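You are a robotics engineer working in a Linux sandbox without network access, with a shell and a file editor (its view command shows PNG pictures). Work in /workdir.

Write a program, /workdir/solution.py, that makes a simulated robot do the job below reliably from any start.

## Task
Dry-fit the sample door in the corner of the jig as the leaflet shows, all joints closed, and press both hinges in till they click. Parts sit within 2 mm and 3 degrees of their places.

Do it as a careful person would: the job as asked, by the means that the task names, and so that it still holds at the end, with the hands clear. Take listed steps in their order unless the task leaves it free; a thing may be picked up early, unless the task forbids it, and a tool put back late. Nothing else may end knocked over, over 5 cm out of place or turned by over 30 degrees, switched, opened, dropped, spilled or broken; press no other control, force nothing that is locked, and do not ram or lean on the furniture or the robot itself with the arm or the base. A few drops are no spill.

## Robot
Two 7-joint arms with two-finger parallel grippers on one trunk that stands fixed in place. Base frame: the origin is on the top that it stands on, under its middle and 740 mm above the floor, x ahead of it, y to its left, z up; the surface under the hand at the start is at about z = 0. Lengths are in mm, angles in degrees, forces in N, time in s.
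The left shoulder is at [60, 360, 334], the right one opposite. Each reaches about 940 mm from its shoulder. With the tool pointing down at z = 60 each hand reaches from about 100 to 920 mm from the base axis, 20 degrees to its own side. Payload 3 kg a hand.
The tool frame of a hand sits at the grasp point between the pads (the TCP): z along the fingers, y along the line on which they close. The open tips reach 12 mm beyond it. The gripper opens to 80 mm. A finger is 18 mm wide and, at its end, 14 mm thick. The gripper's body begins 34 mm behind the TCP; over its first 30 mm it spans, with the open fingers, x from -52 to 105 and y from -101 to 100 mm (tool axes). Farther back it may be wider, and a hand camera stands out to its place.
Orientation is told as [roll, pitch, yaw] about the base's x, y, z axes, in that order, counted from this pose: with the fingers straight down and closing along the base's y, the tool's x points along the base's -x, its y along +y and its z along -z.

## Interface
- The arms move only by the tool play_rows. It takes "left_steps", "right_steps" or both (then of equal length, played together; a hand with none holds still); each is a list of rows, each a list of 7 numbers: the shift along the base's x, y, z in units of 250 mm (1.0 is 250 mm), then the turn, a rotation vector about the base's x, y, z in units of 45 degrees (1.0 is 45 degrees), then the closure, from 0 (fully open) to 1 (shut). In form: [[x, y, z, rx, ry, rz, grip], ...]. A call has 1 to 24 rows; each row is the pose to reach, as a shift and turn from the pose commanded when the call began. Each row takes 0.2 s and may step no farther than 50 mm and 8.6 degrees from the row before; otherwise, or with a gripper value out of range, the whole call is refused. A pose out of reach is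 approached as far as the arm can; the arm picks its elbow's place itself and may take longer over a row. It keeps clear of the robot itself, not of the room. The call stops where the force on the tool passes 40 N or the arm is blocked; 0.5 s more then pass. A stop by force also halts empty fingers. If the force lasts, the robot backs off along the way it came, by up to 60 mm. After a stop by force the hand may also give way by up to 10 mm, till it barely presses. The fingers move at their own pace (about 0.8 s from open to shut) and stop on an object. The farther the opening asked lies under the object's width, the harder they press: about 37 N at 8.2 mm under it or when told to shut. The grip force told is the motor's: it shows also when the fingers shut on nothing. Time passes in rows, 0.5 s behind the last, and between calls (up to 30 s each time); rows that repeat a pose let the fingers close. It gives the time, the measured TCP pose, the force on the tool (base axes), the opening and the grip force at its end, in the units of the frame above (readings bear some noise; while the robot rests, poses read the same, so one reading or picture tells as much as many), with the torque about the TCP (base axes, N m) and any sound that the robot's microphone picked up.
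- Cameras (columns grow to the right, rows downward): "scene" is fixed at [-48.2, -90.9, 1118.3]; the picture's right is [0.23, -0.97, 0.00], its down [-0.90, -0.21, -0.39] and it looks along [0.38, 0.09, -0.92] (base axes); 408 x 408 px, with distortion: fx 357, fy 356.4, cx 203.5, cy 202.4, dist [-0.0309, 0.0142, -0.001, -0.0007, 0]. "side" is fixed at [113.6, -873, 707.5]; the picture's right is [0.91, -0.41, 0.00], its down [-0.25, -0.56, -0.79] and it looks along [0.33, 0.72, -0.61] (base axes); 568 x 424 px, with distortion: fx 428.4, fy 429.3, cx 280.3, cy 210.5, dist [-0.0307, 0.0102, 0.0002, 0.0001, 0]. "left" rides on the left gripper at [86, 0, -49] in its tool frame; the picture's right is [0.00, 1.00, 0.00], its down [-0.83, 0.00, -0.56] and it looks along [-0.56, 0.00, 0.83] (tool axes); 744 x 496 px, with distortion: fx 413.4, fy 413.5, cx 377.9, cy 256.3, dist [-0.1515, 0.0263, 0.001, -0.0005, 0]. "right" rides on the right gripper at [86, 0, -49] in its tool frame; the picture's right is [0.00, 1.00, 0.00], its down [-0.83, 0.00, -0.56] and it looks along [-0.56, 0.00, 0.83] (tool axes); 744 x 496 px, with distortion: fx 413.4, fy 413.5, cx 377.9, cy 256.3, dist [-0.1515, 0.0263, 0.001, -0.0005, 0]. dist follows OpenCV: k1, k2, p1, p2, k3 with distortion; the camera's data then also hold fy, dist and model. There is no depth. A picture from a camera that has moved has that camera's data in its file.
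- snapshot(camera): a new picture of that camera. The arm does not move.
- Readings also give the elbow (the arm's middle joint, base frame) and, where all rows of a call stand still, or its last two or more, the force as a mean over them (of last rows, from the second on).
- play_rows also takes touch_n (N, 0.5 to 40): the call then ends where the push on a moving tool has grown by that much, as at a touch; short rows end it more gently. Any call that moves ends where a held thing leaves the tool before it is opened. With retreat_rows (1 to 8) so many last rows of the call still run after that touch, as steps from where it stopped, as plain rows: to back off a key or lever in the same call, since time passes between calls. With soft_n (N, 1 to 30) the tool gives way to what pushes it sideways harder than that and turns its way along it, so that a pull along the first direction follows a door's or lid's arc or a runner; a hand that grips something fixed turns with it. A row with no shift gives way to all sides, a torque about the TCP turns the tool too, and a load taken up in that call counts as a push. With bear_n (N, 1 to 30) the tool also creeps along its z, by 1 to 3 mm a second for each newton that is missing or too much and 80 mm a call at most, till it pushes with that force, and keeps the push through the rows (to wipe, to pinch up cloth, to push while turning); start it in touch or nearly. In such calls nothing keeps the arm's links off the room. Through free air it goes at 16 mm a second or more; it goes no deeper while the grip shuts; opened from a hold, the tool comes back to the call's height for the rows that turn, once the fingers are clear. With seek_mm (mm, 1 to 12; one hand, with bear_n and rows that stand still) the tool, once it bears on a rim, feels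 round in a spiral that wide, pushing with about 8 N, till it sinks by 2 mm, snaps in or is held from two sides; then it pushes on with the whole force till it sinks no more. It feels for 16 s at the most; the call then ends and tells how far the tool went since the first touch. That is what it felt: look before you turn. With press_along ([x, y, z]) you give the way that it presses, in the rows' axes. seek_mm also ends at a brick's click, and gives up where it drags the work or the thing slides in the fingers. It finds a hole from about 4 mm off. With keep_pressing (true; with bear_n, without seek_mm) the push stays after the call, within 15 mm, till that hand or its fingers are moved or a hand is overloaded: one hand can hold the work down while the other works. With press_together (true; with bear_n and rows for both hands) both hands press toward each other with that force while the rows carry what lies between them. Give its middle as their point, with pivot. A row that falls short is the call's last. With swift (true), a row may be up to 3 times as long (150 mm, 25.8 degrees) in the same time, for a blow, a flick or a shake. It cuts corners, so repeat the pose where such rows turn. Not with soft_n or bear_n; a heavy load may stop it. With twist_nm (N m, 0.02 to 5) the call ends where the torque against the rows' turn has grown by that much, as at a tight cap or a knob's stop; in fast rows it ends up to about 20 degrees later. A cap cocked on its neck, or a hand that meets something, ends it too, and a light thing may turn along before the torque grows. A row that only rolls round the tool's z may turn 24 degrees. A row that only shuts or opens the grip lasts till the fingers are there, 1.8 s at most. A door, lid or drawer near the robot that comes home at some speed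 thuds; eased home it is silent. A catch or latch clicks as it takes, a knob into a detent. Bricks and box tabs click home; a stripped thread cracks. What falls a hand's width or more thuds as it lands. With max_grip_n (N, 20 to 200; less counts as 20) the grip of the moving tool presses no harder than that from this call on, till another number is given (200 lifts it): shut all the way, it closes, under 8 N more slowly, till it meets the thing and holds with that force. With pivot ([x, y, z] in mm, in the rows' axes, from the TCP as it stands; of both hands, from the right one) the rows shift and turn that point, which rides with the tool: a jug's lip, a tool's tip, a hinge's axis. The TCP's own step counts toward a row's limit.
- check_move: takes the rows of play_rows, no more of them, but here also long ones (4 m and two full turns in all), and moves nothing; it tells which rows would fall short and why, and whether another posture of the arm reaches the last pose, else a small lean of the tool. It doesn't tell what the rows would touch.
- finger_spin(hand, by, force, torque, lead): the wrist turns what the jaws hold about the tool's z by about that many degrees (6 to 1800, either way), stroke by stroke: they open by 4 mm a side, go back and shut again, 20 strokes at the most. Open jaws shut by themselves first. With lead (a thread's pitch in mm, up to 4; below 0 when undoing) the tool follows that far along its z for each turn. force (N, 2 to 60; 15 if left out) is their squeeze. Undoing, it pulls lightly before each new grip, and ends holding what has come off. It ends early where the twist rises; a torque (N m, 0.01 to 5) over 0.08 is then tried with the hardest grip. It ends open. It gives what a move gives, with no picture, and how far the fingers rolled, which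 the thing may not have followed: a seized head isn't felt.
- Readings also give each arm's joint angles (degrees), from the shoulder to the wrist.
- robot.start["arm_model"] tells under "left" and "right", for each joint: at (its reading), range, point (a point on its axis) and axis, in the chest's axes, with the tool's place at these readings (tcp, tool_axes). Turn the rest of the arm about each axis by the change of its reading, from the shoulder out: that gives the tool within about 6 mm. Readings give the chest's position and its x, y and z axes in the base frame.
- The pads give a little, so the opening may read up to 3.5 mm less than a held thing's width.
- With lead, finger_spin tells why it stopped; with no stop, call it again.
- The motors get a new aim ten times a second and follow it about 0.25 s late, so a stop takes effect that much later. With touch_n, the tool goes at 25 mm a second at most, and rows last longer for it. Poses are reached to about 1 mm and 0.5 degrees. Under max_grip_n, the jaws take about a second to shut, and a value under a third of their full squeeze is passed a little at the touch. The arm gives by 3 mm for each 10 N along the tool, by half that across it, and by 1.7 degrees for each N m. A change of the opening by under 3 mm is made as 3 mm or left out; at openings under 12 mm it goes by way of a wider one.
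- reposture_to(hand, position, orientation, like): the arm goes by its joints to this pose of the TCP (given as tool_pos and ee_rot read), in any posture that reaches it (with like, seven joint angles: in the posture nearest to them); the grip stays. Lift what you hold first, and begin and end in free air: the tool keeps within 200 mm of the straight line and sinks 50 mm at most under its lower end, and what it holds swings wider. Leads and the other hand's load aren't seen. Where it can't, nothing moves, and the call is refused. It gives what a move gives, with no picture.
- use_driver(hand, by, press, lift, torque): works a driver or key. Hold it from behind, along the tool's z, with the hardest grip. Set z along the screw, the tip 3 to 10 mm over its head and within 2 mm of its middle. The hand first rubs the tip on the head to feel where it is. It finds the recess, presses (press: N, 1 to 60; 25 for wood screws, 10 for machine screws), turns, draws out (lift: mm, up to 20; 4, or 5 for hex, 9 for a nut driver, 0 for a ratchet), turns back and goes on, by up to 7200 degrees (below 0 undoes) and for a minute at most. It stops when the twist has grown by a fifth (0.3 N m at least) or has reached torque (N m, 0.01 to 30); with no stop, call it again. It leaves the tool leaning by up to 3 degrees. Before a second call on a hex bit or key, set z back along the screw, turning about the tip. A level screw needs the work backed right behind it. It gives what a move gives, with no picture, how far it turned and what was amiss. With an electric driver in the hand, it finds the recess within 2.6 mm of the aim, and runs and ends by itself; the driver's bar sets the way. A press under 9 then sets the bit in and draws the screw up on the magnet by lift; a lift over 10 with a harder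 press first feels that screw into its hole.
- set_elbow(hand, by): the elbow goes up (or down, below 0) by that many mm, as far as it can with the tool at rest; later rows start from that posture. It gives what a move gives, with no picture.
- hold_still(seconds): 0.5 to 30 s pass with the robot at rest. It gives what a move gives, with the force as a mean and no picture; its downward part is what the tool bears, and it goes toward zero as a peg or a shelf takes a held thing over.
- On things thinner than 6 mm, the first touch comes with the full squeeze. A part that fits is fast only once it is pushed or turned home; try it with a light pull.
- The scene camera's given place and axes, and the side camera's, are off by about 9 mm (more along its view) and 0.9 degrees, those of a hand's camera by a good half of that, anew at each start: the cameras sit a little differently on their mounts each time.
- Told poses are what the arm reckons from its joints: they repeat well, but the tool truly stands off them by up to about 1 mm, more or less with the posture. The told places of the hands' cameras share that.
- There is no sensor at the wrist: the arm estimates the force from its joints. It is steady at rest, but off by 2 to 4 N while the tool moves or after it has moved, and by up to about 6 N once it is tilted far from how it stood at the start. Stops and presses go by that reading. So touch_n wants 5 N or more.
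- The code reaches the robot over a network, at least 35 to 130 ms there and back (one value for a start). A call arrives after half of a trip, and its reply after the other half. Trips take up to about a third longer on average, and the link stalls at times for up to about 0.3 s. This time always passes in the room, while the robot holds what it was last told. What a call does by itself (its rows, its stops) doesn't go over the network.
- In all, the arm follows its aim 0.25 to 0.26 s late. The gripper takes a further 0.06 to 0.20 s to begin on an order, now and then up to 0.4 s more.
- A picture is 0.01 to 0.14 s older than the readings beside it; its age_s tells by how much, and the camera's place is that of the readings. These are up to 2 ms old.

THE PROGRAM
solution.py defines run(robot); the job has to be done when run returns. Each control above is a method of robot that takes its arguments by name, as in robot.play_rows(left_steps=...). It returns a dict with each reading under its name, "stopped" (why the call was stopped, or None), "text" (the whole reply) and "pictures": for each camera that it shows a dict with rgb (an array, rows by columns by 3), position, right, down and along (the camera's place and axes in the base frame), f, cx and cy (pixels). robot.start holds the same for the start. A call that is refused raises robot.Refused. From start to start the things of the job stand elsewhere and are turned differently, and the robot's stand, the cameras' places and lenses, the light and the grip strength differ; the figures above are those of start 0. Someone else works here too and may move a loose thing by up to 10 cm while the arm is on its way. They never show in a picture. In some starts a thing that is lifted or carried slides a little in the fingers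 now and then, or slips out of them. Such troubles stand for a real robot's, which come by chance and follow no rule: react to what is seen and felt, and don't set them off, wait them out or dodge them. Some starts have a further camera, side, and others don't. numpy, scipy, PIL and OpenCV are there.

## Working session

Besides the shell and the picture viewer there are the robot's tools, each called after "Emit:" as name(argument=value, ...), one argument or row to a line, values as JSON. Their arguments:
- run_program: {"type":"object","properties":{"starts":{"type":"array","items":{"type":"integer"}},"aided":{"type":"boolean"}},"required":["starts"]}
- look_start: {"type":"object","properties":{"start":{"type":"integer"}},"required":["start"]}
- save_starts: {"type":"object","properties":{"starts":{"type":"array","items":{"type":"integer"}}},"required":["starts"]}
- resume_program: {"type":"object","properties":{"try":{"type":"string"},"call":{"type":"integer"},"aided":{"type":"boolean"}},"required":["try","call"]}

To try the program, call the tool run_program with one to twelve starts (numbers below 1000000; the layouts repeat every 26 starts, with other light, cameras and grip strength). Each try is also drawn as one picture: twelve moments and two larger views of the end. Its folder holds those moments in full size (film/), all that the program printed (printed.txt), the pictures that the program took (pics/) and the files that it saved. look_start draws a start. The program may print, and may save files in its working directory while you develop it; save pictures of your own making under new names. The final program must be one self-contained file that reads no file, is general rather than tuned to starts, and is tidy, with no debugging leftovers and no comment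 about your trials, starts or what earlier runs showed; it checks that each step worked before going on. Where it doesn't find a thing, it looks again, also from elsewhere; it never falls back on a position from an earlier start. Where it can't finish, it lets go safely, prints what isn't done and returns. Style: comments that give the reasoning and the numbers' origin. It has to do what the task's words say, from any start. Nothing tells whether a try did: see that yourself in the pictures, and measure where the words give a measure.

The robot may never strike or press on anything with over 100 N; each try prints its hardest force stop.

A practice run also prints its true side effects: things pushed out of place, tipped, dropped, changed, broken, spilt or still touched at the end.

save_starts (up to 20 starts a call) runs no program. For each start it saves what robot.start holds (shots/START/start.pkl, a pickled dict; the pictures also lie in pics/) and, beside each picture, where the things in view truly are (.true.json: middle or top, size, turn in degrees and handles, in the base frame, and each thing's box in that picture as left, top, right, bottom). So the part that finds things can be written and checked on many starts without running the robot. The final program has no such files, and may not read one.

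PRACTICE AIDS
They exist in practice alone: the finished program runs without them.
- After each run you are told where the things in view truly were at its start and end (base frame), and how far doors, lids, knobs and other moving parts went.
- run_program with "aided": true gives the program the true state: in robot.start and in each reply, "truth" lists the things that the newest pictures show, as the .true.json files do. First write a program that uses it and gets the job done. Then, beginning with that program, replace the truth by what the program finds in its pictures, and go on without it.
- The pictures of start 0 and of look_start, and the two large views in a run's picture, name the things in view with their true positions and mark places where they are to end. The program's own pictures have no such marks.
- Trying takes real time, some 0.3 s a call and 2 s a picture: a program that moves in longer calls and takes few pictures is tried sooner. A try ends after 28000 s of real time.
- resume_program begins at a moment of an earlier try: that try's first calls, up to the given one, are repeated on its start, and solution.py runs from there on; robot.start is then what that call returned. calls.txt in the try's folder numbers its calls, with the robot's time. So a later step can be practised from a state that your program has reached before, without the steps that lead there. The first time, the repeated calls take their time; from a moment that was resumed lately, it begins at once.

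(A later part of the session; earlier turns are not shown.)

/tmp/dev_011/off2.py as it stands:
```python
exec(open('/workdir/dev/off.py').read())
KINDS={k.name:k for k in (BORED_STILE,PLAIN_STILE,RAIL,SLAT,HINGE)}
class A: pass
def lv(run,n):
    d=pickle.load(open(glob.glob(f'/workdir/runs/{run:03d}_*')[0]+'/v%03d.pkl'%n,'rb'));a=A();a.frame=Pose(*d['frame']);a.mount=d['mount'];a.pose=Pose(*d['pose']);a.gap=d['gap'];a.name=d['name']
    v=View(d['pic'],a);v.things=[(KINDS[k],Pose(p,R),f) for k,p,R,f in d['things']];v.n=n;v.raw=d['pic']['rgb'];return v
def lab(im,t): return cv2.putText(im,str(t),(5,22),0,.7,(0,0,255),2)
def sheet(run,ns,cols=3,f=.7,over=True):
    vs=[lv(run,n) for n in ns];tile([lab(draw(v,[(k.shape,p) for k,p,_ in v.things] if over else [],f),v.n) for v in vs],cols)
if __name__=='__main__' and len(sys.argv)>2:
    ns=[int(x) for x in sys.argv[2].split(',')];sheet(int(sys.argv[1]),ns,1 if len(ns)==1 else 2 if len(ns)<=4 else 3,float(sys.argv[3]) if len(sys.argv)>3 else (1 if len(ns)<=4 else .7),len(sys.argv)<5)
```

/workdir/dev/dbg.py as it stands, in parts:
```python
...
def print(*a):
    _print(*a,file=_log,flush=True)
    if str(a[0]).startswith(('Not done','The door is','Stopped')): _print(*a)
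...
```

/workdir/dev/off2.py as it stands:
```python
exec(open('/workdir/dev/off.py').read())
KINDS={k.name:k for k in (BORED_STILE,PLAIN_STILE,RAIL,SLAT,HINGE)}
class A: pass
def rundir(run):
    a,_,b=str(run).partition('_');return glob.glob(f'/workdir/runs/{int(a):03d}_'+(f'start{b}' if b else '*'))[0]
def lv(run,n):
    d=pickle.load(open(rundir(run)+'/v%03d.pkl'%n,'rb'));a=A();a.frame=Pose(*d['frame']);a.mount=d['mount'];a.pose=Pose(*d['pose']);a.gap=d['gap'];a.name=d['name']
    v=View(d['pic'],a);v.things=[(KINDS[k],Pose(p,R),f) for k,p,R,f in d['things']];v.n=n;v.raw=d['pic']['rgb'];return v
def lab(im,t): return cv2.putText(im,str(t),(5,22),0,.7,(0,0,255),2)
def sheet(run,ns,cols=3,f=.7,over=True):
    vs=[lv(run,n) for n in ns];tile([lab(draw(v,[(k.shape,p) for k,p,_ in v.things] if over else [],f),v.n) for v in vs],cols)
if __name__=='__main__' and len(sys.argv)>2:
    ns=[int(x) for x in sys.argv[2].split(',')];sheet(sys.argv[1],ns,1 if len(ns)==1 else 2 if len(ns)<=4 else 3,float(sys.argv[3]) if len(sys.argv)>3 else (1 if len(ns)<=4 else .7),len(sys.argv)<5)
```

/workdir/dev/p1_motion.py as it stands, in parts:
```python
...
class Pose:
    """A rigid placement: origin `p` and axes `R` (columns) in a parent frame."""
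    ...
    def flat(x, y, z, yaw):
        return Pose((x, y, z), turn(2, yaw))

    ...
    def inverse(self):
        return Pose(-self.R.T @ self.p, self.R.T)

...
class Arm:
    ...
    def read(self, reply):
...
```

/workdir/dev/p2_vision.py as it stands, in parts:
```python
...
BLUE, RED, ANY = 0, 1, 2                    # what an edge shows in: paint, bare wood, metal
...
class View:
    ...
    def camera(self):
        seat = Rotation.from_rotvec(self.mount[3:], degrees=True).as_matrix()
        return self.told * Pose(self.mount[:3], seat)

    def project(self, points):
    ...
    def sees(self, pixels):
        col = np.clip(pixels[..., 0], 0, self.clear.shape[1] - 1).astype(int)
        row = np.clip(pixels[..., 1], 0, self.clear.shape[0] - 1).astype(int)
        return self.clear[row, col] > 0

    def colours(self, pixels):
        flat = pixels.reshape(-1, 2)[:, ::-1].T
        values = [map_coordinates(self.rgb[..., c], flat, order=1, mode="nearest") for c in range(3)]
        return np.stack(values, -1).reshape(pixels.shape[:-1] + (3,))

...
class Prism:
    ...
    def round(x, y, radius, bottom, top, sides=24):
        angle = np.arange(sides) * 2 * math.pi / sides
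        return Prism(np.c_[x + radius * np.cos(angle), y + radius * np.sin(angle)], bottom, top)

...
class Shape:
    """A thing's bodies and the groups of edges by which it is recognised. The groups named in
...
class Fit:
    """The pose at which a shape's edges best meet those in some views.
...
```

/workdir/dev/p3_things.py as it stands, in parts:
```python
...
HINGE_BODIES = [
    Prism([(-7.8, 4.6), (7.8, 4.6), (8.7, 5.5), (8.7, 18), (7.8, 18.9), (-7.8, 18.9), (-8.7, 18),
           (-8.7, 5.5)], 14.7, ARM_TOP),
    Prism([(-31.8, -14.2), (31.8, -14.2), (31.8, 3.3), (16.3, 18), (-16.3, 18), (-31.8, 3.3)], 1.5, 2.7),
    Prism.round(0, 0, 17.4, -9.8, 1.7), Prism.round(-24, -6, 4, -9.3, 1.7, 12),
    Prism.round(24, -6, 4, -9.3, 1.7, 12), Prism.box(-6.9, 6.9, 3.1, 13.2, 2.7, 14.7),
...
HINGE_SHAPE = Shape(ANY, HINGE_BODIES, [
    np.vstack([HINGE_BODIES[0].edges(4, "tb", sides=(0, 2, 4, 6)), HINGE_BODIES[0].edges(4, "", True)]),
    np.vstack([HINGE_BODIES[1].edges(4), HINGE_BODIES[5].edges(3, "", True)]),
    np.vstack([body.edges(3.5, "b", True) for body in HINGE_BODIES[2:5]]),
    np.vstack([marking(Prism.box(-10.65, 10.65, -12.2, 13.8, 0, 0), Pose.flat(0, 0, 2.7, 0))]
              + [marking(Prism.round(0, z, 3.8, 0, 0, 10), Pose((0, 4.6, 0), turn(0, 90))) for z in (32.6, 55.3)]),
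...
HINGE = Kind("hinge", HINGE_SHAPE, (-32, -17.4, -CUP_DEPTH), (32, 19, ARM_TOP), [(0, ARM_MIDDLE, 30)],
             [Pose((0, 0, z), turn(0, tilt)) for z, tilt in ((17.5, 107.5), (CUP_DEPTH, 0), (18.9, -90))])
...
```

View /tmp/l.png

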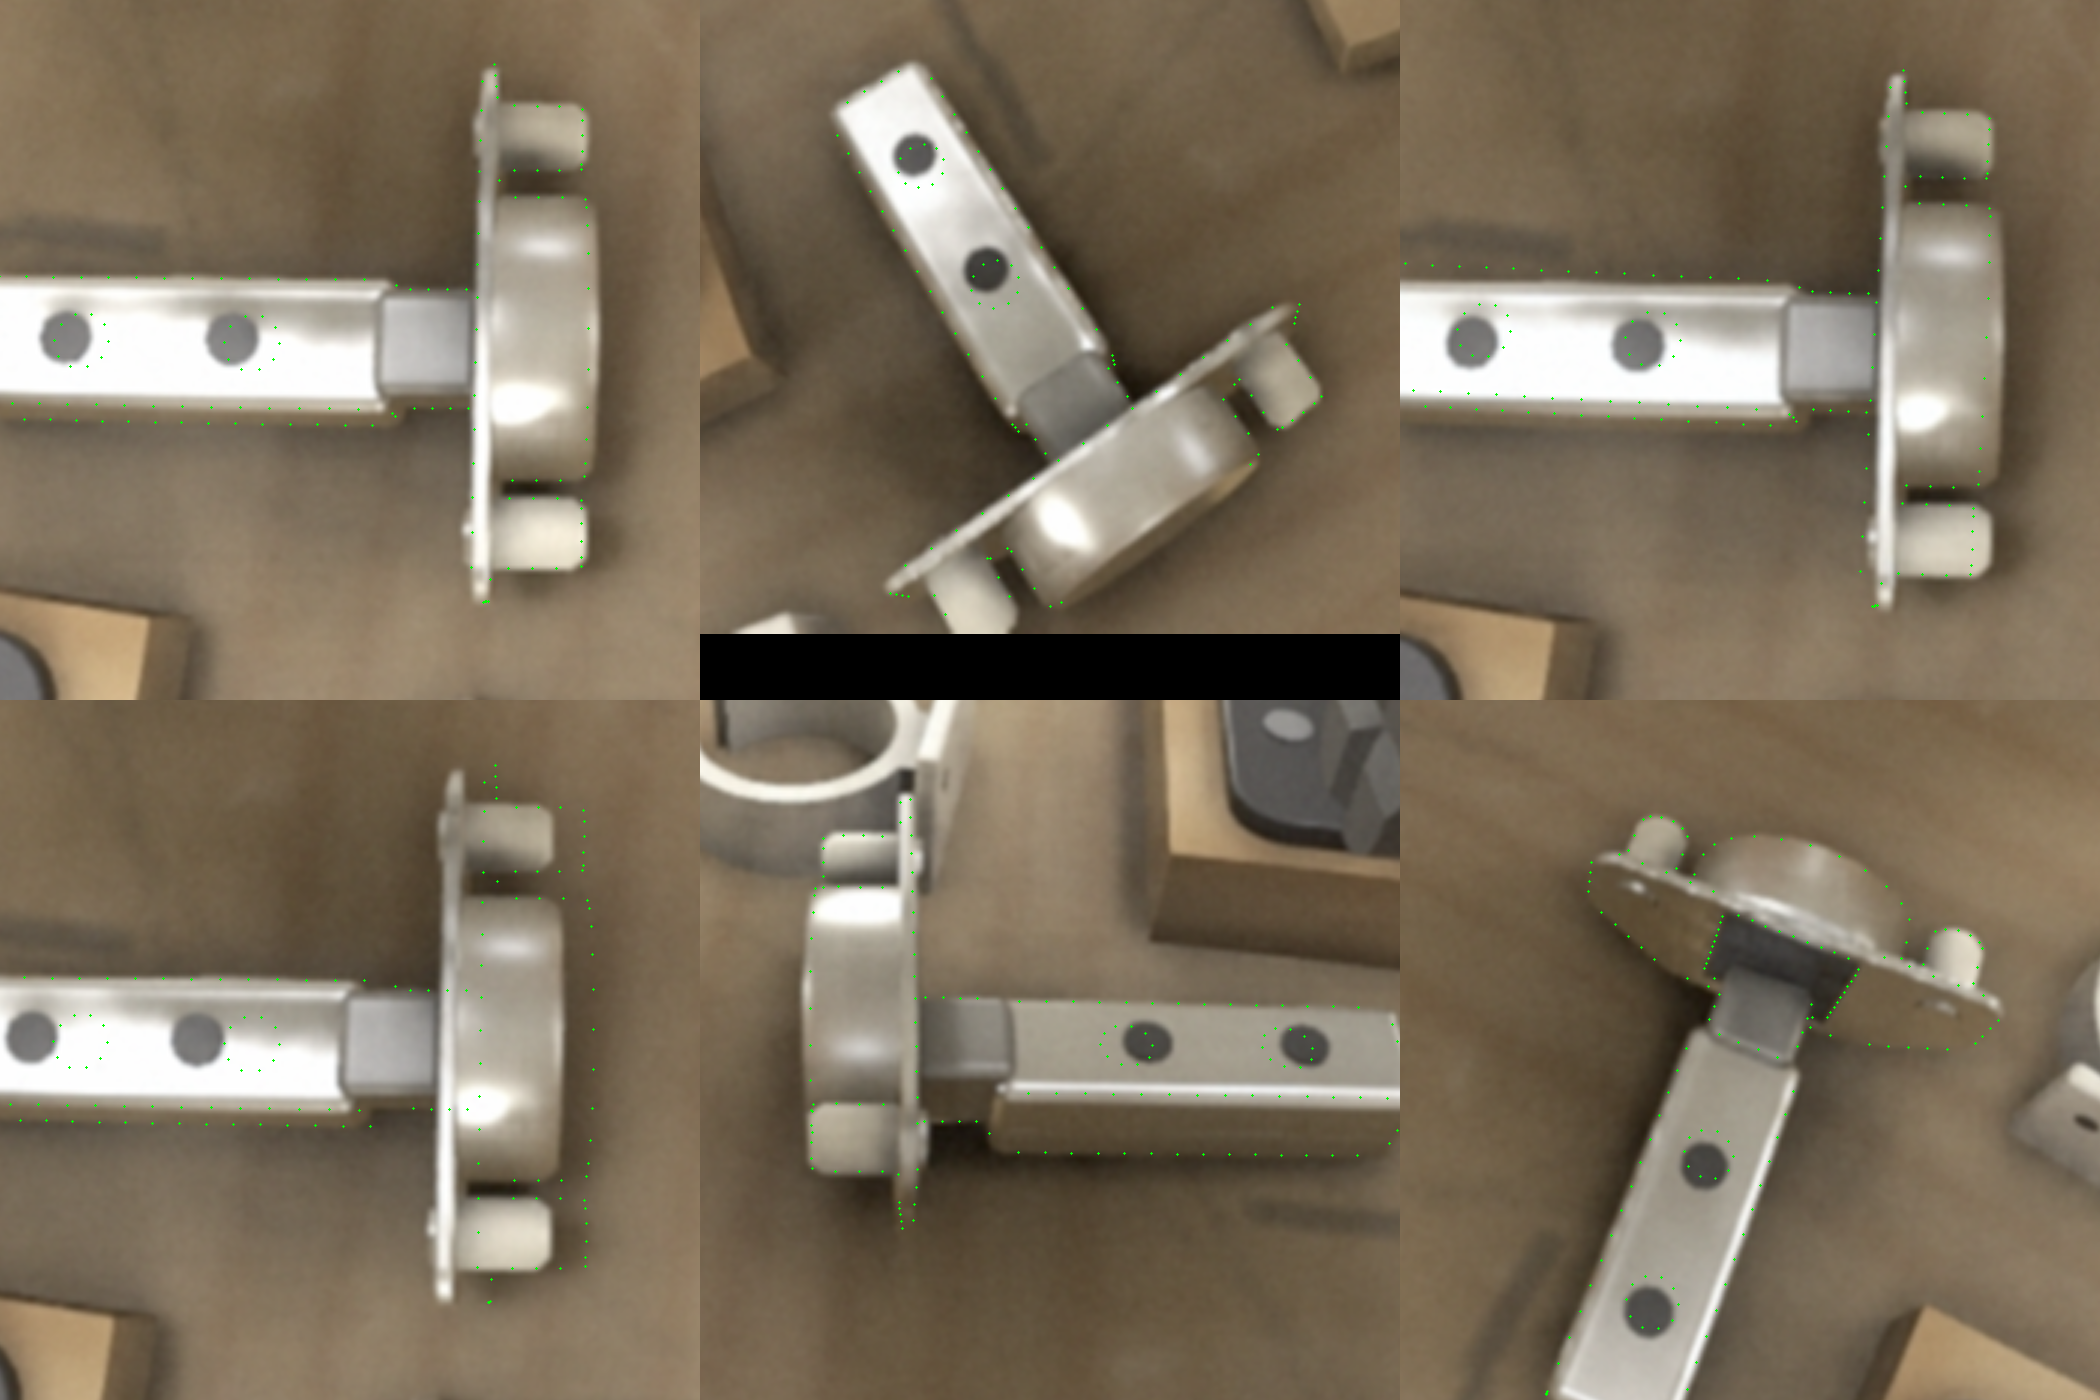

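```bash
cd /workdir; cat > /tmp/h5.py <<'E'
import sys
sys.argv=sys.argv[:1]
exec(open('/workdir/dev/off2.py').read())
S=HINGE_SHAPE
plain=Shape(ANY,HINGE_BODIES,[np.c_[S.points,S.along,S.face,S.other_face][(S.group==g)&~S.crease] for g in range(3)],outlines=range(3))
def spots(v,pose):
    out=[]
    for z in (33.5,56):
        g=np.stack(np.meshgrid(np.arange(-6,6.01,.2),np.arange(z-7,z+7.01,.2)),-1).reshape(-1,2)
        pts=np.c_[g[:,0],0*g[:,0]+4.6,g[:,1]];px=v.project(pose(pts))
        if not v.sees(px).all(): return None
        c=v.colours(px).mean(1);r=np.hypot(g[:,0],g[:,1]-z);lo=np.median(c[r<1.5]);hi=np.median(c[(r>5.3)&(r<6.2)])
        m=(c<(lo+hi)/2)&(r<6)
        if hi<lo*1.3: return None
        out+=[g[m,0].mean(),g[m,1].mean(),math.sqrt(m.sum()*.04/math.pi)]
    return np.array(out)
for n in (13,14,17,18,19,24,30,36):
    v=lv('34_141',n);p=Pose.flat(24,663.7,0,-83.5)*HINGE.rests[2]
    f=Fit(plain,p,[v],reaches=(4,3,2,2));e=f.pose.inverse()(v.camera.p);print(n,f.pose.p.round(1),'%.2f'%f.share,e.round(),spots(v,f.pose))
k=0
for run in ('32_143','32_144','32_146','30_129','30_134','30_135'):
  for fn in sorted(glob.glob(rundir(run)+'/v*.pkl'))[-25:]:
    v=lv(run,int(fn[-7:-4]))
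    for kind,p,fitted in v.things:
        if kind is HINGE and p.R[2,2]>.9 and np.linalg.norm(v.camera.p-p.p)<260:
            e=p.inverse()(v.camera.p)
            if e[1]>-40: continue
            f=Fit(plain,p,[v],reaches=(6,4,3,2,2));s=spots(v,f.pose)
            if s is not None and f.share>.5: print(run,v.n,'%.2f'%f.share,e.round(),s)
E
python3 /tmp/h5.py
```

```text
13 [ 23.7 663.5  18.9] 0.77 [   8. -180.   83.] [ 0.02 34.5   3.47  0.   56.6   3.48]
14 [ 24.2 663.5  18.9] 0.68 [ -30. -150.   -5.] [ 1.83 34.46  4.31  0.68 57.44  3.62]
17 [ 24.4 664.   18.9] 0.81 [  -3. -180.  -26.] [-0.   35.15  3.4   0.03 57.51  3.44]
18 [ 24.1 663.5  18.9] 0.74 [ -30. -150.   -5.] [ 1.81 34.55  4.32  0.9  57.68  3.79]
19 [ 24.5 664.   18.9] 0.80 [  -3. -180.  -25.] [-0.1  35.29  3.42 -0.02 57.59  3.45]
24 [ 24.3 663.8  18.9] 0.73 [ -30. -151.   -5.] [ 1.7  34.57  4.2   0.73 57.51  3.67]
30 [ 24.4 663.5  18.9] 0.74 [ -30. -150.   -6.] [ 1.8  34.29  4.49  1.11 57.48  3.9 ]
36 [ 23.9 664.6  18.9] 0.69 [ 111. -124.   -3.] [-0.71 35.39  3.62 -0.68 57.71  3.67]
32_143 78 0.73 [ -0. -80. 188.] [-0.05 32.29  3.92 -0.1  54.73  3.78]
32_143 86 0.61 [ -1. -81. 188.] [ 0.13 31.79  3.89  0.06 54.14  3.72]
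32_144 76 0.70 [ -2. -71. 180.] [ 0.19 31.67  3.93  0.15 54.09  3.87]
32_144 82 0.72 [  77. -105.  180.] [-0.89 32.72  3.74 -0.82 55.09  3.7 ]
32_144 83 0.72 [ -6. -91. 151.] [ 0.26 32.53  3.75  0.25 55.06  3.74]
32_144 84 0.72 [ -1. -72. 181.] [ 0.15 31.67  3.86  0.14 54.12  3.9 ]
32_146 74 0.78 [  1. -76. 184.] [-0.15 32.54  3.94 -0.14 54.95  3.76]
32_146 90 0.72 [  2. -76. 184.] [ 0.27 31.92  3.98  0.32 54.43  3.78]
30_129 83 0.75 [ -3. -68. 176.] [-0.04 32.27  3.93 -0.03 54.76  3.89]
30_129 89 0.69 [  68. -105.  174.] [-0.75 32.86  3.7  -0.63 55.29  3.67]
30_129 90 0.72 [ -7. -88. 145.] [ 0.16 32.8   3.72  0.11 55.26  3.66]
30_129 91 0.64 [ -3. -68. 177.] [ 0.03 31.59  3.85  0.03 54.18  3.82]
30_134 78 0.75 [-13. -98. 156.] [ 0.33 32.79  3.75  0.3  55.17  3.68]
30_134 79 0.82 [ -8. -78. 187.] [ 0.11 32.13  3.94  0.15 54.54  3.87]
30_134 85 0.77 [ 71. -99. 189.] [-0.77 32.6   3.79 -0.81 54.93  3.76]
30_134 86 0.75 [-12. -98. 158.] [ 0.29 32.86  3.74  0.28 55.27  3.69]
30_134 87 0.71 [ -8. -78. 187.] [ 0.39 32.02  3.95  0.36 54.5   3.85]
30_135 73 0.78 [  0. -64. 171.] [-0.07 32.29  4.01 -0.05 54.84  3.85]
30_135 78 0.71 [ 157. -128.  154.] [-1.07 33.5   3.64 -1.06 55.76  3.66]
30_135 92 0.75 [ -1. -74. 190.] [ 0.   32.32  4.   -0.06 54.83  3.9 ]
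```

```bash
cd /workdir && wc -l dev/p*.py && cat dev/p3_things.py
```

```text
    17 dev/p0_head.py
   465 dev/p1_motion.py
   344 dev/p2_vision.py
    92 dev/p3_things.py
   407 dev/p4_shop.py
   658 dev/p5_job.py
  1983 total

# ---------------------------------------------------------------------------------------------
# The things. All sizes were measured in calibrated hand-camera pictures.
# ---------------------------------------------------------------------------------------------

# The jig's frame has its origin on the table under the inner corner; x runs along the side
# fence (toward the robot), y along the back fence (to the right).
JIG_TOP, BATTEN_TOP, FENCE_TOP = 12.0, 18.6, 22.0
JIG_BODIES = [Prism.box(66, 192, 87, 103, JIG_TOP, BATTEN_TOP),
              Prism.box(66, 192, 202, 218, JIG_TOP, BATTEN_TOP),
              Prism.box(-22, 0, -22, 335, 0, FENCE_TOP), Prism.box(0, 284, -22, 0, 0, FENCE_TOP),
              Prism.box(0, 284, 0, 335, 0, JIG_TOP)]
# Only edges that stand against what lies behind them are used; the board is darker than the table.
JIG = Shape(RED, JIG_BODIES, [
    JIG_BODIES[0].edges(8, "t"), JIG_BODIES[1].edges(8, "t"),
    JIG_BODIES[2].edges(10, "t", sides=(1,)), JIG_BODIES[3].edges(10, "t", sides=(2,)),
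    JIG_BODIES[4].edges(12, "t", sides=(1, 2))], outlines=range(5), dark=(4,))

# The leaflet is an A3 card that leans back behind the jig: x along its foot, y up its face.
LEAFLET_BODY = Prism.box(-210, 210, 0, 297, -1, 0)
LEAFLET = Shape(BLUE, [], [LEAFLET_BODY.edges(10, "t", sides=(side,)) for side in (0, 1, 3)])
LEAFLET_SLOPE = 63.0


class Kind:
    """A kind of part: its shape, its bounding box, some points at its core that no joint reaches,
    and the ways it may rest on a level face."""

    def __init__(self, name, shape, low, high, core, rests, laid_out_on=0.0):
        self.name, self.shape, self.core, self.rests, self.laid_out_on = name, shape, core, rests, laid_out_on
        self.low, self.high = vec(*low), vec(*high)
        self.length, self.width, self.thick = self.high - self.low
        self.middle, self.corners = (self.low + self.high) / 2, corners(low, high)
        self.outline = np.vstack([self.middle + (self.corners - self.middle) * (share, 1, 1) for share in (1, 0.5)])
        self.body = Prism.box(low[0], high[0], low[1], high[1], low[2], high[2])

    def lowest(self, pose):
        """The height of its lowest point."""
        return min(pose(np.c_[body.outline, np.full(len(body.outline), z)])[:, 2].min()
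                   for body in self.shape.bodies for z in (body.bottom, body.top))


def board(name, length, width, drops, laid_out_on=0.0):
    """A board's frame lies in the middle of its top face, x along it, its groove toward -y. Seen
    from the side, its paint ends at one of the depths `drops`; the last is its thickness."""
    thick = drops[-1]
    body = Prism.box(-length / 2, length / 2, -width / 2, width / 2, -thick, 0)
    shape = Shape(BLUE, [body], [body.edges(4, "t", sides=(side,)) for side in range(4)], drops=drops, firm=60)
    core = [(x * (length / 2 - 16), y * (width / 2 - 13), -thick / 2) for x in np.linspace(-1, 1, 21) for y in (-1, 0, 1)]
    return Kind(name, shape, (-length / 2, -width / 2, -thick), (length / 2, width / 2, 0), core,
                [Pose.flat(0, 0, thick, 0)], laid_out_on)


FRAME_DROPS = 0, 6.3, 9, 19                 # the top, the groove or tenon, the fence, the bottom
BORED_STILE, PLAIN_STILE = (board(name, 305, 57, FRAME_DROPS) for name in ("bored stile", "plain stile"))
RAIL = board("rail", 143, 57, FRAME_DROPS)  # without its tenons, which add 9 mm at each end
SLAT = board("slat", 209, 39.5, (0, 6), laid_out_on=12)
DOOR_TOP, PANEL_TOP = JIG_TOP + RAIL.thick, BATTEN_TOP + SLAT.thick

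# A hinge's frame: origin under the flange on the cup's axis, z up its arm, dowels toward -y.
CUP_DEPTH, ARM_WIDTH, ARM_MIDDLE, ARM_TOP = 11.5, 17.4, 11.7, 71.7
HINGE_BODIES = [
    Prism([(-7.8, 4.6), (7.8, 4.6), (8.7, 5.5), (8.7, 18), (7.8, 18.9), (-7.8, 18.9), (-8.7, 18),
           (-8.7, 5.5)], 14.7, ARM_TOP),
    Prism([(-31.8, -14.2), (31.8, -14.2), (31.8, 3.3), (16.3, 18), (-16.3, 18), (-31.8, 3.3)], 1.5, 2.7),
    Prism.round(0, 0, 17.4, -9.8, 1.7), Prism.round(-24, -6, 4, -9.3, 1.7, 12),
    Prism.round(24, -6, 4, -9.3, 1.7, 12), Prism.box(-6.9, 6.9, 3.1, 13.2, 2.7, 14.7),
    Prism.round(0, 0, 14, -CUP_DEPTH, -9.8, 8)]     # arm, flange, cup, dowels, link, the cup's taper


def marking(patch, face):
    """The rim of a flat patch that lies on the x, y plane of the frame `face`."""
    rows = patch.edges(2.5, "t")
    return np.c_[face(rows[:, :3]), rows[:, 3:6] @ face.R.T, rows[:, 9:] @ face.R.T, 0 * rows[:, :3]]


# Besides its outline, a hinge shows a dark pocket in its flange and two dark spots on its arm.
HINGE_SHAPE = Shape(ANY, HINGE_BODIES, [
    np.vstack([HINGE_BODIES[0].edges(4, "tb", sides=(0, 2, 4, 6)), HINGE_BODIES[0].edges(4, "", True)]),
    np.vstack([HINGE_BODIES[1].edges(4), HINGE_BODIES[5].edges(3, "", True)]),
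    np.vstack([body.edges(3.5, "b", True) for body in HINGE_BODIES[2:5]]),
    np.vstack([marking(Prism.box(-10.65, 10.65, -12.2, 13.8, 0, 0), Pose.flat(0, 0, 2.7, 0))]
              + [marking(Prism.round(0, z, 3.8, 0, 0, 10), Pose((0, 4.6, 0), turn(0, 90))) for z in (32.6, 55.3)]),
    Prism.box(-8.3, 8.3, 5, 18.5, 14.7, ARM_TOP).edges(4, "tb", True)], outlines=range(4), creases=(4,))
# It rests on the cup's rim and the arm's tip, stands on the cup, or lies on the arm's back.
HINGE = Kind("hinge", HINGE_SHAPE, (-32, -17.4, -CUP_DEPTH), (32, 19, ARM_TOP), [(0, ARM_MIDDLE, 30)],
             [Pose((0, 0, z), turn(0, tilt)) for z, tilt in ((17.5, 107.5), (CUP_DEPTH, 0), (18.9, -90))])

# The bores of one hinge, in the frame of the hinge that sits in them.
BORES = Shape(BLUE, [], [Prism.round(x, y, radius, -12, 0, sides).edges(9, "t", inward=True) for x, y, radius, sides
                         in ((0, 0, 17.75, 48), (-24, -6, 4.35, 12), (24, -6, 4.35, 12))])
SEATS = [Pose((x, 6, 0), np.eye(3)) for x in (-90, 90)]     # on the bored stile
```

```bash
cd /workdir && cat dev/p2_vision.py
```

```text
# ---------------------------------------------------------------------------------------------
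# Seeing: known shapes are matched to the edges in the pictures
# ---------------------------------------------------------------------------------------------

CAMERA_AT = vec(86, 0, -49)                 # the hand camera's nominal place in tool axes
CAMERA_AXES = turn(1, -34.2) @ turn(2, 90)  # and its right, down and line of sight
BLUE, RED, ANY = 0, 1, 2                    # what an edge shows in: paint, bare wood, metal


def corners(low, high):
    return np.array(list(itertools.product(*zip(low, high))), float)


class View:
    """One picture. `mount` is the camera's true seat relative to its told one (mm, degrees, in
    camera axes); all pictures of a camera share that array, so calibrating corrects them all."""

    def __init__(self, picture, arm=None):
        u, _, vt = np.linalg.svd(np.c_[picture["right"], picture["down"], picture["along"]])
        self.told, self.mount, self.arm = Pose(picture["position"], u @ vt), np.zeros(6), arm
        if arm:
            self.told, self.mount = arm.frame.inverse() * self.told, arm.mount
        self.focal = vec(picture["f"], picture.get("fy", picture["f"]))
        self.centre = vec(picture["cx"], picture["cy"])
        self.dist = np.array(picture.get("dist", np.zeros(5)), float)
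        self.rgb = cv2.GaussianBlur(np.asarray(picture["rgb"], np.float32), (0, 0), 0.7)
        self.clear = np.zeros(self.rgb.shape[:2], np.uint8)
        self.clear[6:-6, 6:-6] = 1
        for side in (-1, 1) if arm else ():
            # The fingers stand in a hand camera's picture; they flare out towards their roots.
            inner = arm.gap / 2 - 3
            box = np.vstack([corners((-12, inner, -8), (12, inner + 21, TIP + 3)),
                             corners((-12, inner, -28), (12, inner + 31, -20))]) * (1, side, 1)
            hull = cv2.convexHull(self.project(arm.pose(box)).round().astype(np.int32))
            cv2.fillConvexPoly(self.clear, hull, 0)

    @property
    def camera(self):
        seat = Rotation.from_rotvec(self.mount[3:], degrees=True).as_matrix()
        return self.told * Pose(self.mount[:3], seat)

    def project(self, points):
        camera = self.camera
        local = (points - camera.p) @ camera.R
        x, y = np.moveaxis(local[..., :2] / np.maximum(local[..., 2:], 1), -1, 0)
        r2 = np.minimum(x * x + y * y, 3.0)  # the lens model holds only inside the picture
        k1, k2, p1, p2, k3 = self.dist
        gain = 1 + r2 * (k1 + r2 * (k2 + r2 * k3))
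        return np.stack([x * gain + 2 * p1 * x * y + p2 * (r2 + 2 * x * x),
                         y * gain + 2 * p2 * x * y + p1 * (r2 + 2 * y * y)], -1) * self.focal + self.centre

    def sees(self, pixels):
        col = np.clip(pixels[..., 0], 0, self.clear.shape[1] - 1).astype(int)
        row = np.clip(pixels[..., 1], 0, self.clear.shape[0] - 1).astype(int)
        return self.clear[row, col] > 0

    def colours(self, pixels):
        flat = pixels.reshape(-1, 2)[:, ::-1].T
        values = [map_coordinates(self.rgb[..., c], flat, order=1, mode="nearest") for c in range(3)]
        return np.stack(values, -1).reshape(pixels.shape[:-1] + (3,))

    def warmth(self, points):
        """Log of red over blue at some points: near 0 on the grey paint, 0.5 and more on wood."""
        colours = self.colours(self.project(points)) + 4
        return np.log(colours[..., 0] / colours[..., 2])

    def find_edges(self, points, along, outward, kind, reach):
        """For model points, the nearest marked edge within `reach` pixels across the model's own.
        Paint and wood must be brighter inside; bare metal mirrors anything, so any step counts.
        Returns the edges' pixels, their normals and whether one was found."""
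        pixels = self.project(points)
        tangent = self.project(points + along * 0.5) - pixels
        tangent /= np.linalg.norm(tangent, axis=1, keepdims=True) + 1e-9
        normal = tangent[:, ::-1] * (1, -1)
        normal *= np.sign(((self.project(points + outward * 0.5) - pixels) * normal).sum(1) + 1e-9)[:, None]
        offsets = np.arange(-reach - 1.5, reach + 1.51, 0.5)
        line = pixels[:, None] + normal[:, None] * offsets[:, None]
        profile = sum(self.colours(line + tangent[:, None] * s) for s in (-1.5, 0, 1.5)) / 3
        step = profile[:, :-4] - profile[:, 4:]
        step = np.linalg.norm(step, axis=-1) / 1.7 if kind == ANY else step[..., 2 if kind == BLUE else 0]
        offsets = offsets[2:-2]
        peak = (step[:, 1:-1] >= step[:, :-2]) & (step[:, 1:-1] >= step[:, 2:])
        # On metal the nearest fair step is the likeliest; on paint the top face's is the strongest.
        worth = np.maximum(step[:, 1:-1], 0) ** (0.5 if kind == ANY else 1)
        worth = worth * peak * np.exp(-0.5 * (offsets[1:-1] / reach) ** 2)
        row, best = np.arange(len(points)), worth.argmax(1) + 1
        before, at, after = step[row, best - 1], step[row, best], step[row, best + 1]
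        fine = np.clip(0.5 * (before - after) / (before - 2 * at + after - 1e-6), -1, 1)
        found = (worth.max(1) > 0) & (at > 3 + 0.035 * profile[row, best + 2].mean(-1))
        return pixels + normal * (offsets[best] + 0.5 * fine)[:, None], normal, found


class Prism:
    """A convex outline (anticlockwise in x, y) drawn from one height to another."""

    def __init__(self, outline, bottom, top):
        self.outline, self.bottom, self.top = np.array(outline, float), bottom, top
        run = np.roll(self.outline, -1, 0) - self.outline
        self.sides = np.c_[run[:, 1], -run[:, 0], 0 * run[:, 0]] / np.linalg.norm(run, axis=1)[:, None]
        self.normals = np.vstack([self.sides, UP, -UP])
        self.offsets = np.r_[(self.sides[:, :2] * self.outline).sum(1), top, -bottom]

    @staticmethod
    def box(x0, x1, y0, y1, bottom, top):
        return Prism([(x0, y0), (x1, y0), (x1, y1), (x0, y1)], bottom, top)

    @staticmethod
    def round(x, y, radius, bottom, top, sides=24):
        angle = np.arange(sides) * 2 * math.pi / sides
        return Prism(np.c_[x + radius * np.cos(angle), y + radius * np.sin(angle)], bottom, top)

    def distance(self, points):
        return (points @ self.normals.T - self.offsets).max(-1)

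    def hides(self, points, eye, grow):
        """Whether the lines from `points` to `eye` pass through this body, grown by `grow`."""
        start = points @ self.normals.T - self.offsets - grow
        slope = (eye - points) @ self.normals.T
        cross = -start / np.where(np.abs(slope) < 1e-9, 1e-9, slope)
        enter = np.where(slope < 0, cross, 0).max(1)
        return np.maximum(enter, 0) < np.minimum(np.where(slope >= 0, cross, 1).min(1), 1)

    def edges(self, spacing, rims="tb", uprights=False, sides=None, inward=False):
        """Sample rows: point, direction, the two faces' normals."""
        rows = []
        for i in range(len(self.outline)) if sides is None else sides:
            a, b = self.outline[i], self.outline[(i + 1) % len(self.outline)]
            side = -self.sides[i] if inward else self.sides[i]
            lines = [(np.r_[a, z], np.r_[b, z], face) for rim, z, face in
                     (("t", self.top, UP), ("b", self.bottom, -UP)) if rim in rims]
            if uprights:
                lines.append((np.r_[a, self.bottom], np.r_[a, self.top], self.sides[i - 1]))
            for start, end, face in lines:
                length = np.linalg.norm(end - start)
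                count = max(1, round(length / spacing), 4 if length > 14 else 0)
                for share in (np.arange(count) + 1) / (count + 1):
                    rows.append(np.r_[start + share * (end - start), (end - start) / length, side, face])
        return np.array(rows)


class Shape:
    """A thing's bodies and the groups of edges by which it is recognised. The groups named in
    `dark` are darker inside than outside. Those in `outlines` show only against what lies behind
    the thing, those in `creases` only between two faces. On a side that faces the camera, the
    marked edge may be any of `drops` lower. Edges that lie over `firm` mm from the middle may be
    off in proportion, since a slightly wrong height changes the scale."""

    def __init__(self, kind, bodies, edges, outlines=(), creases=(), dark=(), drops=(0,), firm=np.inf):
        self.kind, self.bodies, self.drops = kind, bodies, drops
        table = np.vstack(edges)
        self.points, self.along, self.face, self.other_face = (table[:, i:i + 3] for i in (0, 3, 6, 9))
        self.group = np.concatenate([np.full(len(e), i) for i, e in enumerate(edges)])
        self.to_dark = self.face * np.where(np.isin(self.group, dark), -1, 1)[:, None]
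        self.outline, self.crease = np.isin(self.group, outlines), np.isin(self.group, creases)
        self.group[self.crease] = 0         # too few of them show to be judged by themselves
        self.give = np.maximum(1, (self.points * self.face).sum(1) / firm)

    def shown(self, eye):
        """Which samples can be seen from `eye` (in the thing's own frame)."""
        sight = (eye - self.points) / np.linalg.norm(eye - self.points, axis=1, keepdims=True)
        less, more = np.sort([(sight * self.face).sum(1), (sight * self.other_face).sum(1)], 0)
        shown = (more > 0) & ~(self.outline & (less > 0)) & ~(self.crease & (less < 0.12))
        for body in self.bodies:
            shown[shown] = ~body.hides(self.points[shown], eye, -0.15)
        return shown

    def samples(self, pose, view, covers=()):
        """Numbers of the samples that a view shows; `covers` are (pose, body) of things in the way.
        An edge that touches one of them counts as hidden too, as a closed joint shows no step."""
        eye = view.camera.p
        shown = self.shown(pose.inverse()(eye)) & view.sees(view.project(pose(self.points)))
        for place, body in covers:
            back = place.inverse()
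            shown[shown] = ~body.hides(back(pose(self.points[shown])), back(eye), 1.5)
        return np.flatnonzero(shown)

    def match(self, pose, view, k, reach):
        """Pair the samples `k` with edges in a view. Returns for those that found one: their
        numbers, points, weights, and the edges' pixels and normals."""
        facing = ((pose.inverse()(view.camera.p) - self.points[k]) * self.face[k]).sum(1) > 0
        facing &= len(self.drops) > 1
        lines = np.vstack([self.points[k] - np.outer(facing, UP) * drop for drop in self.drops])
        every = np.tile(k, len(self.drops))
        pixels, normals, found = view.find_edges(pose(lines), self.along[every] @ pose.R.T,
                                                 self.to_dark[every] @ pose.R.T, self.kind, reach)
        gaps = np.where(found, np.abs(((view.project(pose(lines)) - pixels) * normals).sum(1)), np.inf)
        best = gaps.reshape(-1, len(k)).argmin(0) * len(k) + np.arange(len(k))
        # Such a side may match by the wrong line, so the others get the greater say.
        weights, best = np.where(facing, 0.4, 1.0)[found[best]], best[found[best]]
        return every[best], lines[best], weights, pixels[best], normals[best]


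ON_TABLE = (20, 20, 0, 0, 0, 10)            # how far a fit may shift (mm) and turn (degrees)


class Fit:
    """The pose at which a shape's edges best meet those in some views.

    `share` is the part of the shown edge samples that lie on an edge, `shares` the same for each
    group that shows, `worst` the least of these. `slack` is how many mm the thing could be off along
    its worst-seen direction for a pixel's error, so it is large if, say, neither end of a board was
    seen. With `mount`, the camera's seat is fitted too."""

    def __init__(self, shape, pose, views, free=ON_TABLE, covers=(), reaches=(9, 5, 3, 2, 2),
                 axes=np.eye(3), mount=None):
        free = np.r_[free, (15, 15, 25, 2, 2, 2) if mount is not None else ()]
        loose = np.flatnonzero(free)

        def placed(values):
            change = np.zeros(len(free))
            change[loose] = values
            if mount is not None:
                mount[:] = change[6:]
            spin = Rotation.from_rotvec(axes @ change[3:6], degrees=True).as_matrix()
            return Pose(pose.p + axes @ change[:3], spin @ pose.R)

        def misses(values):
            at = placed(values)
            gaps = [((view.project(at(points)) - pixels) * normals).sum(1) * weights / shape.give[k]
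                    for view, (k, points, weights, pixels, normals) in matches]
            return np.concatenate(gaps + [values / free[loose]])

        values = np.r_[np.zeros(6), mount if mount is not None else ()][loose]
        for reach in reaches:
            at = placed(values)
            samples = [(view, shape.samples(at, view, covers)) for view in views]
            matches = [(view, shape.match(at, view, k, reach)) for view, k in samples if len(k)]
            result = least_squares(misses, values, loss="cauchy", f_scale=reach / 4, max_nfev=15)
            values = result.x
        self.pose = placed(values)
        # A sample lies on an edge if it is within a pixel of it, or at close range within 0.4 mm.
        near = [match[2] * max(1, 0.4 * view.focal[0] / np.linalg.norm(view.camera.p - pose.p))
                for view, match in matches]
        good = np.abs(result.fun[:-len(loose)]) < np.concatenate(near + [[]])
        self.shown, self.hits = np.zeros((2, len(shape.points)))
        for _, k in samples:
            self.shown[k] += 1
        if matches:
            np.add.at(self.hits, np.concatenate([match[0] for _, match in matches]), good)
        self.share = self.hits.sum() / max(self.shown.sum(), 20)
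        shown, hits = np.bincount(shape.group, self.shown), np.bincount(shape.group, self.hits)
        self.shares = hits[shown > 5] / shown[shown > 5]
        self.worst = min(self.shares, default=0.0)
        self.worth = self.share + self.worst / 4
        shifts = result.jac[:-len(loose)][good][:, loose < 3]
        self.slack = math.sqrt(4 / max(min(np.linalg.eigvalsh(shifts.T @ shifts), default=0), 1e-3))


def around(pose, step, furthest):
    """A pose, and those on a level grid round it, nearest first."""
    steps = np.arange(-(furthest // step), furthest // step + 1) * step
    shifts = sorted(itertools.product(steps, steps, [0]), key=np.linalg.norm)
    return [pose.shifted(shift) for shift in shifts if np.linalg.norm(shift) <= furthest]


def best_fit(shape, guesses, *args, **options):
    """Edges lie close together, so a fit may settle on the wrong ones; this is the best of those
    from several first guesses. A nearly perfect one ends the search."""
    best = None
    for guess in guesses:
        fit = Fit(shape, guess, *args, **options)
        best = fit if best is None or fit.worth > best.worth else best
        if best.worth > 1.05:
            break
    return best


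class Plan:
    """Edges seen from above: pictures are laid onto level planes and their gradients averaged, so
    that an edge adds up on the plane of its own height. Shapes are then slid over these planes."""

    def __init__(self, views, low, high, cell):
        self.views, self.cell = views, cell
        self.grid = np.stack(np.meshgrid(*(np.arange(a, b, cell) for a, b in zip(low, high)),
                                         indexing="ij"), -1)
        self.layers, self.channels = {}, {}

    def layer(self, kind, height):
        if (kind, height) not in self.layers:
            points = np.dstack([self.grid, np.full(self.grid.shape[:2], height)])
            parts = []
            for view in self.views:
                pixels = view.project(points).astype(np.float32)
                sight = view.camera.p - points
                weight = view.sees(pixels) * (sight[..., 2] / (sight ** 2).sum(-1) * 400) ** 4
                logs = np.log(cv2.remap(view.rgb, pixels, None, cv2.INTER_LINEAR) + 12)
                # Grey paint stands out from wood by being bluer as well as brighter.
                level = logs @ np.float32([(-0.55, 0, 1), (0.6, 0, 0), (0.3, 0.3, 0.3)][kind])
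                level = cv2.GaussianBlur(level, (0, 0), 0.9)
                slope = np.dstack(np.gradient(level))
                slope /= np.linalg.norm(slope, axis=-1, keepdims=True) + 0.025
                parts.append((slope, weight.astype(np.float32)))
            total = sum(weight for _, weight in parts) + 1e-3
            self.layers[kind, height] = [slope * (weight / total)[..., None] for slope, weight in parts]
        return self.layers[kind, height]

    def channel(self, kind, height, sector, pad):
        """How strongly there is an edge that faces one of 24 directions."""
        key = kind, height, sector % (12 if kind == ANY else 24), pad
        if key not in self.channels:
            normal = np.float32([math.cos(sector * math.pi / 12), math.sin(sector * math.pi / 12)])
            slopes = self.layer(kind, height)
            if kind == ANY:
                across = np.float32([-normal[1], normal[0]])
                value = sum(np.abs(s @ normal) - 0.8 * np.abs(s @ across) for s in slopes)
            else:
                value = -sum(slopes) @ normal
            self.channels[key] = np.pad(value, pad)
        return self.channels[key]

    def search(self, shape, rest, yaws, count):
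        """The `count` best places, as (score, pose), for a shape that lies as `rest` does. Every
        group of edges has to show: else a rail would match anywhere along a stile."""
        k, normals = np.arange(len(shape.points)), shape.to_dark @ rest.R.T
        if shape.kind == ANY:
            k = k[shape.shown(rest.inverse()(vec(3, 2, 900))) & (np.abs(shape.along @ rest.R[2]) < 0.8)]
            normals = np.cross(shape.along[k] @ rest.R.T, UP)
        points = rest(shape.points[k])
        facing = np.degrees(np.arctan2(normals[:, 1], normals[:, 0]))
        heights = np.round(points[:, 2] / 6.2) * 6.2
        pad = int(np.linalg.norm(points[:, :2], axis=1).max() / self.cell) + 2
        groups = [np.flatnonzero(shape.group[k] == g) for g in np.unique(shape.group[k])]
        groups = [members[::math.ceil(len(members) / 24)] for members in groups]
        rows, cols = self.grid.shape[:2]
        best, best_yaw = np.full((rows, cols), -1, np.float32), np.zeros((rows, cols))
        for yaw in yaws:
            steps = np.round((points @ turn(2, yaw).T)[:, :2] / self.cell).astype(int) + pad
            sums = np.zeros((len(groups), rows, cols), np.float32)
            for total, members in zip(sums, groups):
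                for i in members:
                    channel = self.channel(shape.kind, heights[i], round((facing[i] + yaw) / 15), pad)
                    total += channel[steps[i, 0]:steps[i, 0] + rows, steps[i, 1]:steps[i, 1] + cols]
                total /= len(members)
            score = 0.65 * sums.mean(0) + 0.35 * sums.min(0)
            better = score > best
            best[better], best_yaw[better] = score[better], yaw
        found = []
        for _ in range(count):
            at = np.unravel_index(best.argmax(), best.shape)
            found.append((float(best[at]), Pose.flat(*self.grid[at], 0, best_yaw[at]) * rest))
            best[np.linalg.norm(self.grid - self.grid[at], axis=-1) < 25] = -1
        return found
```

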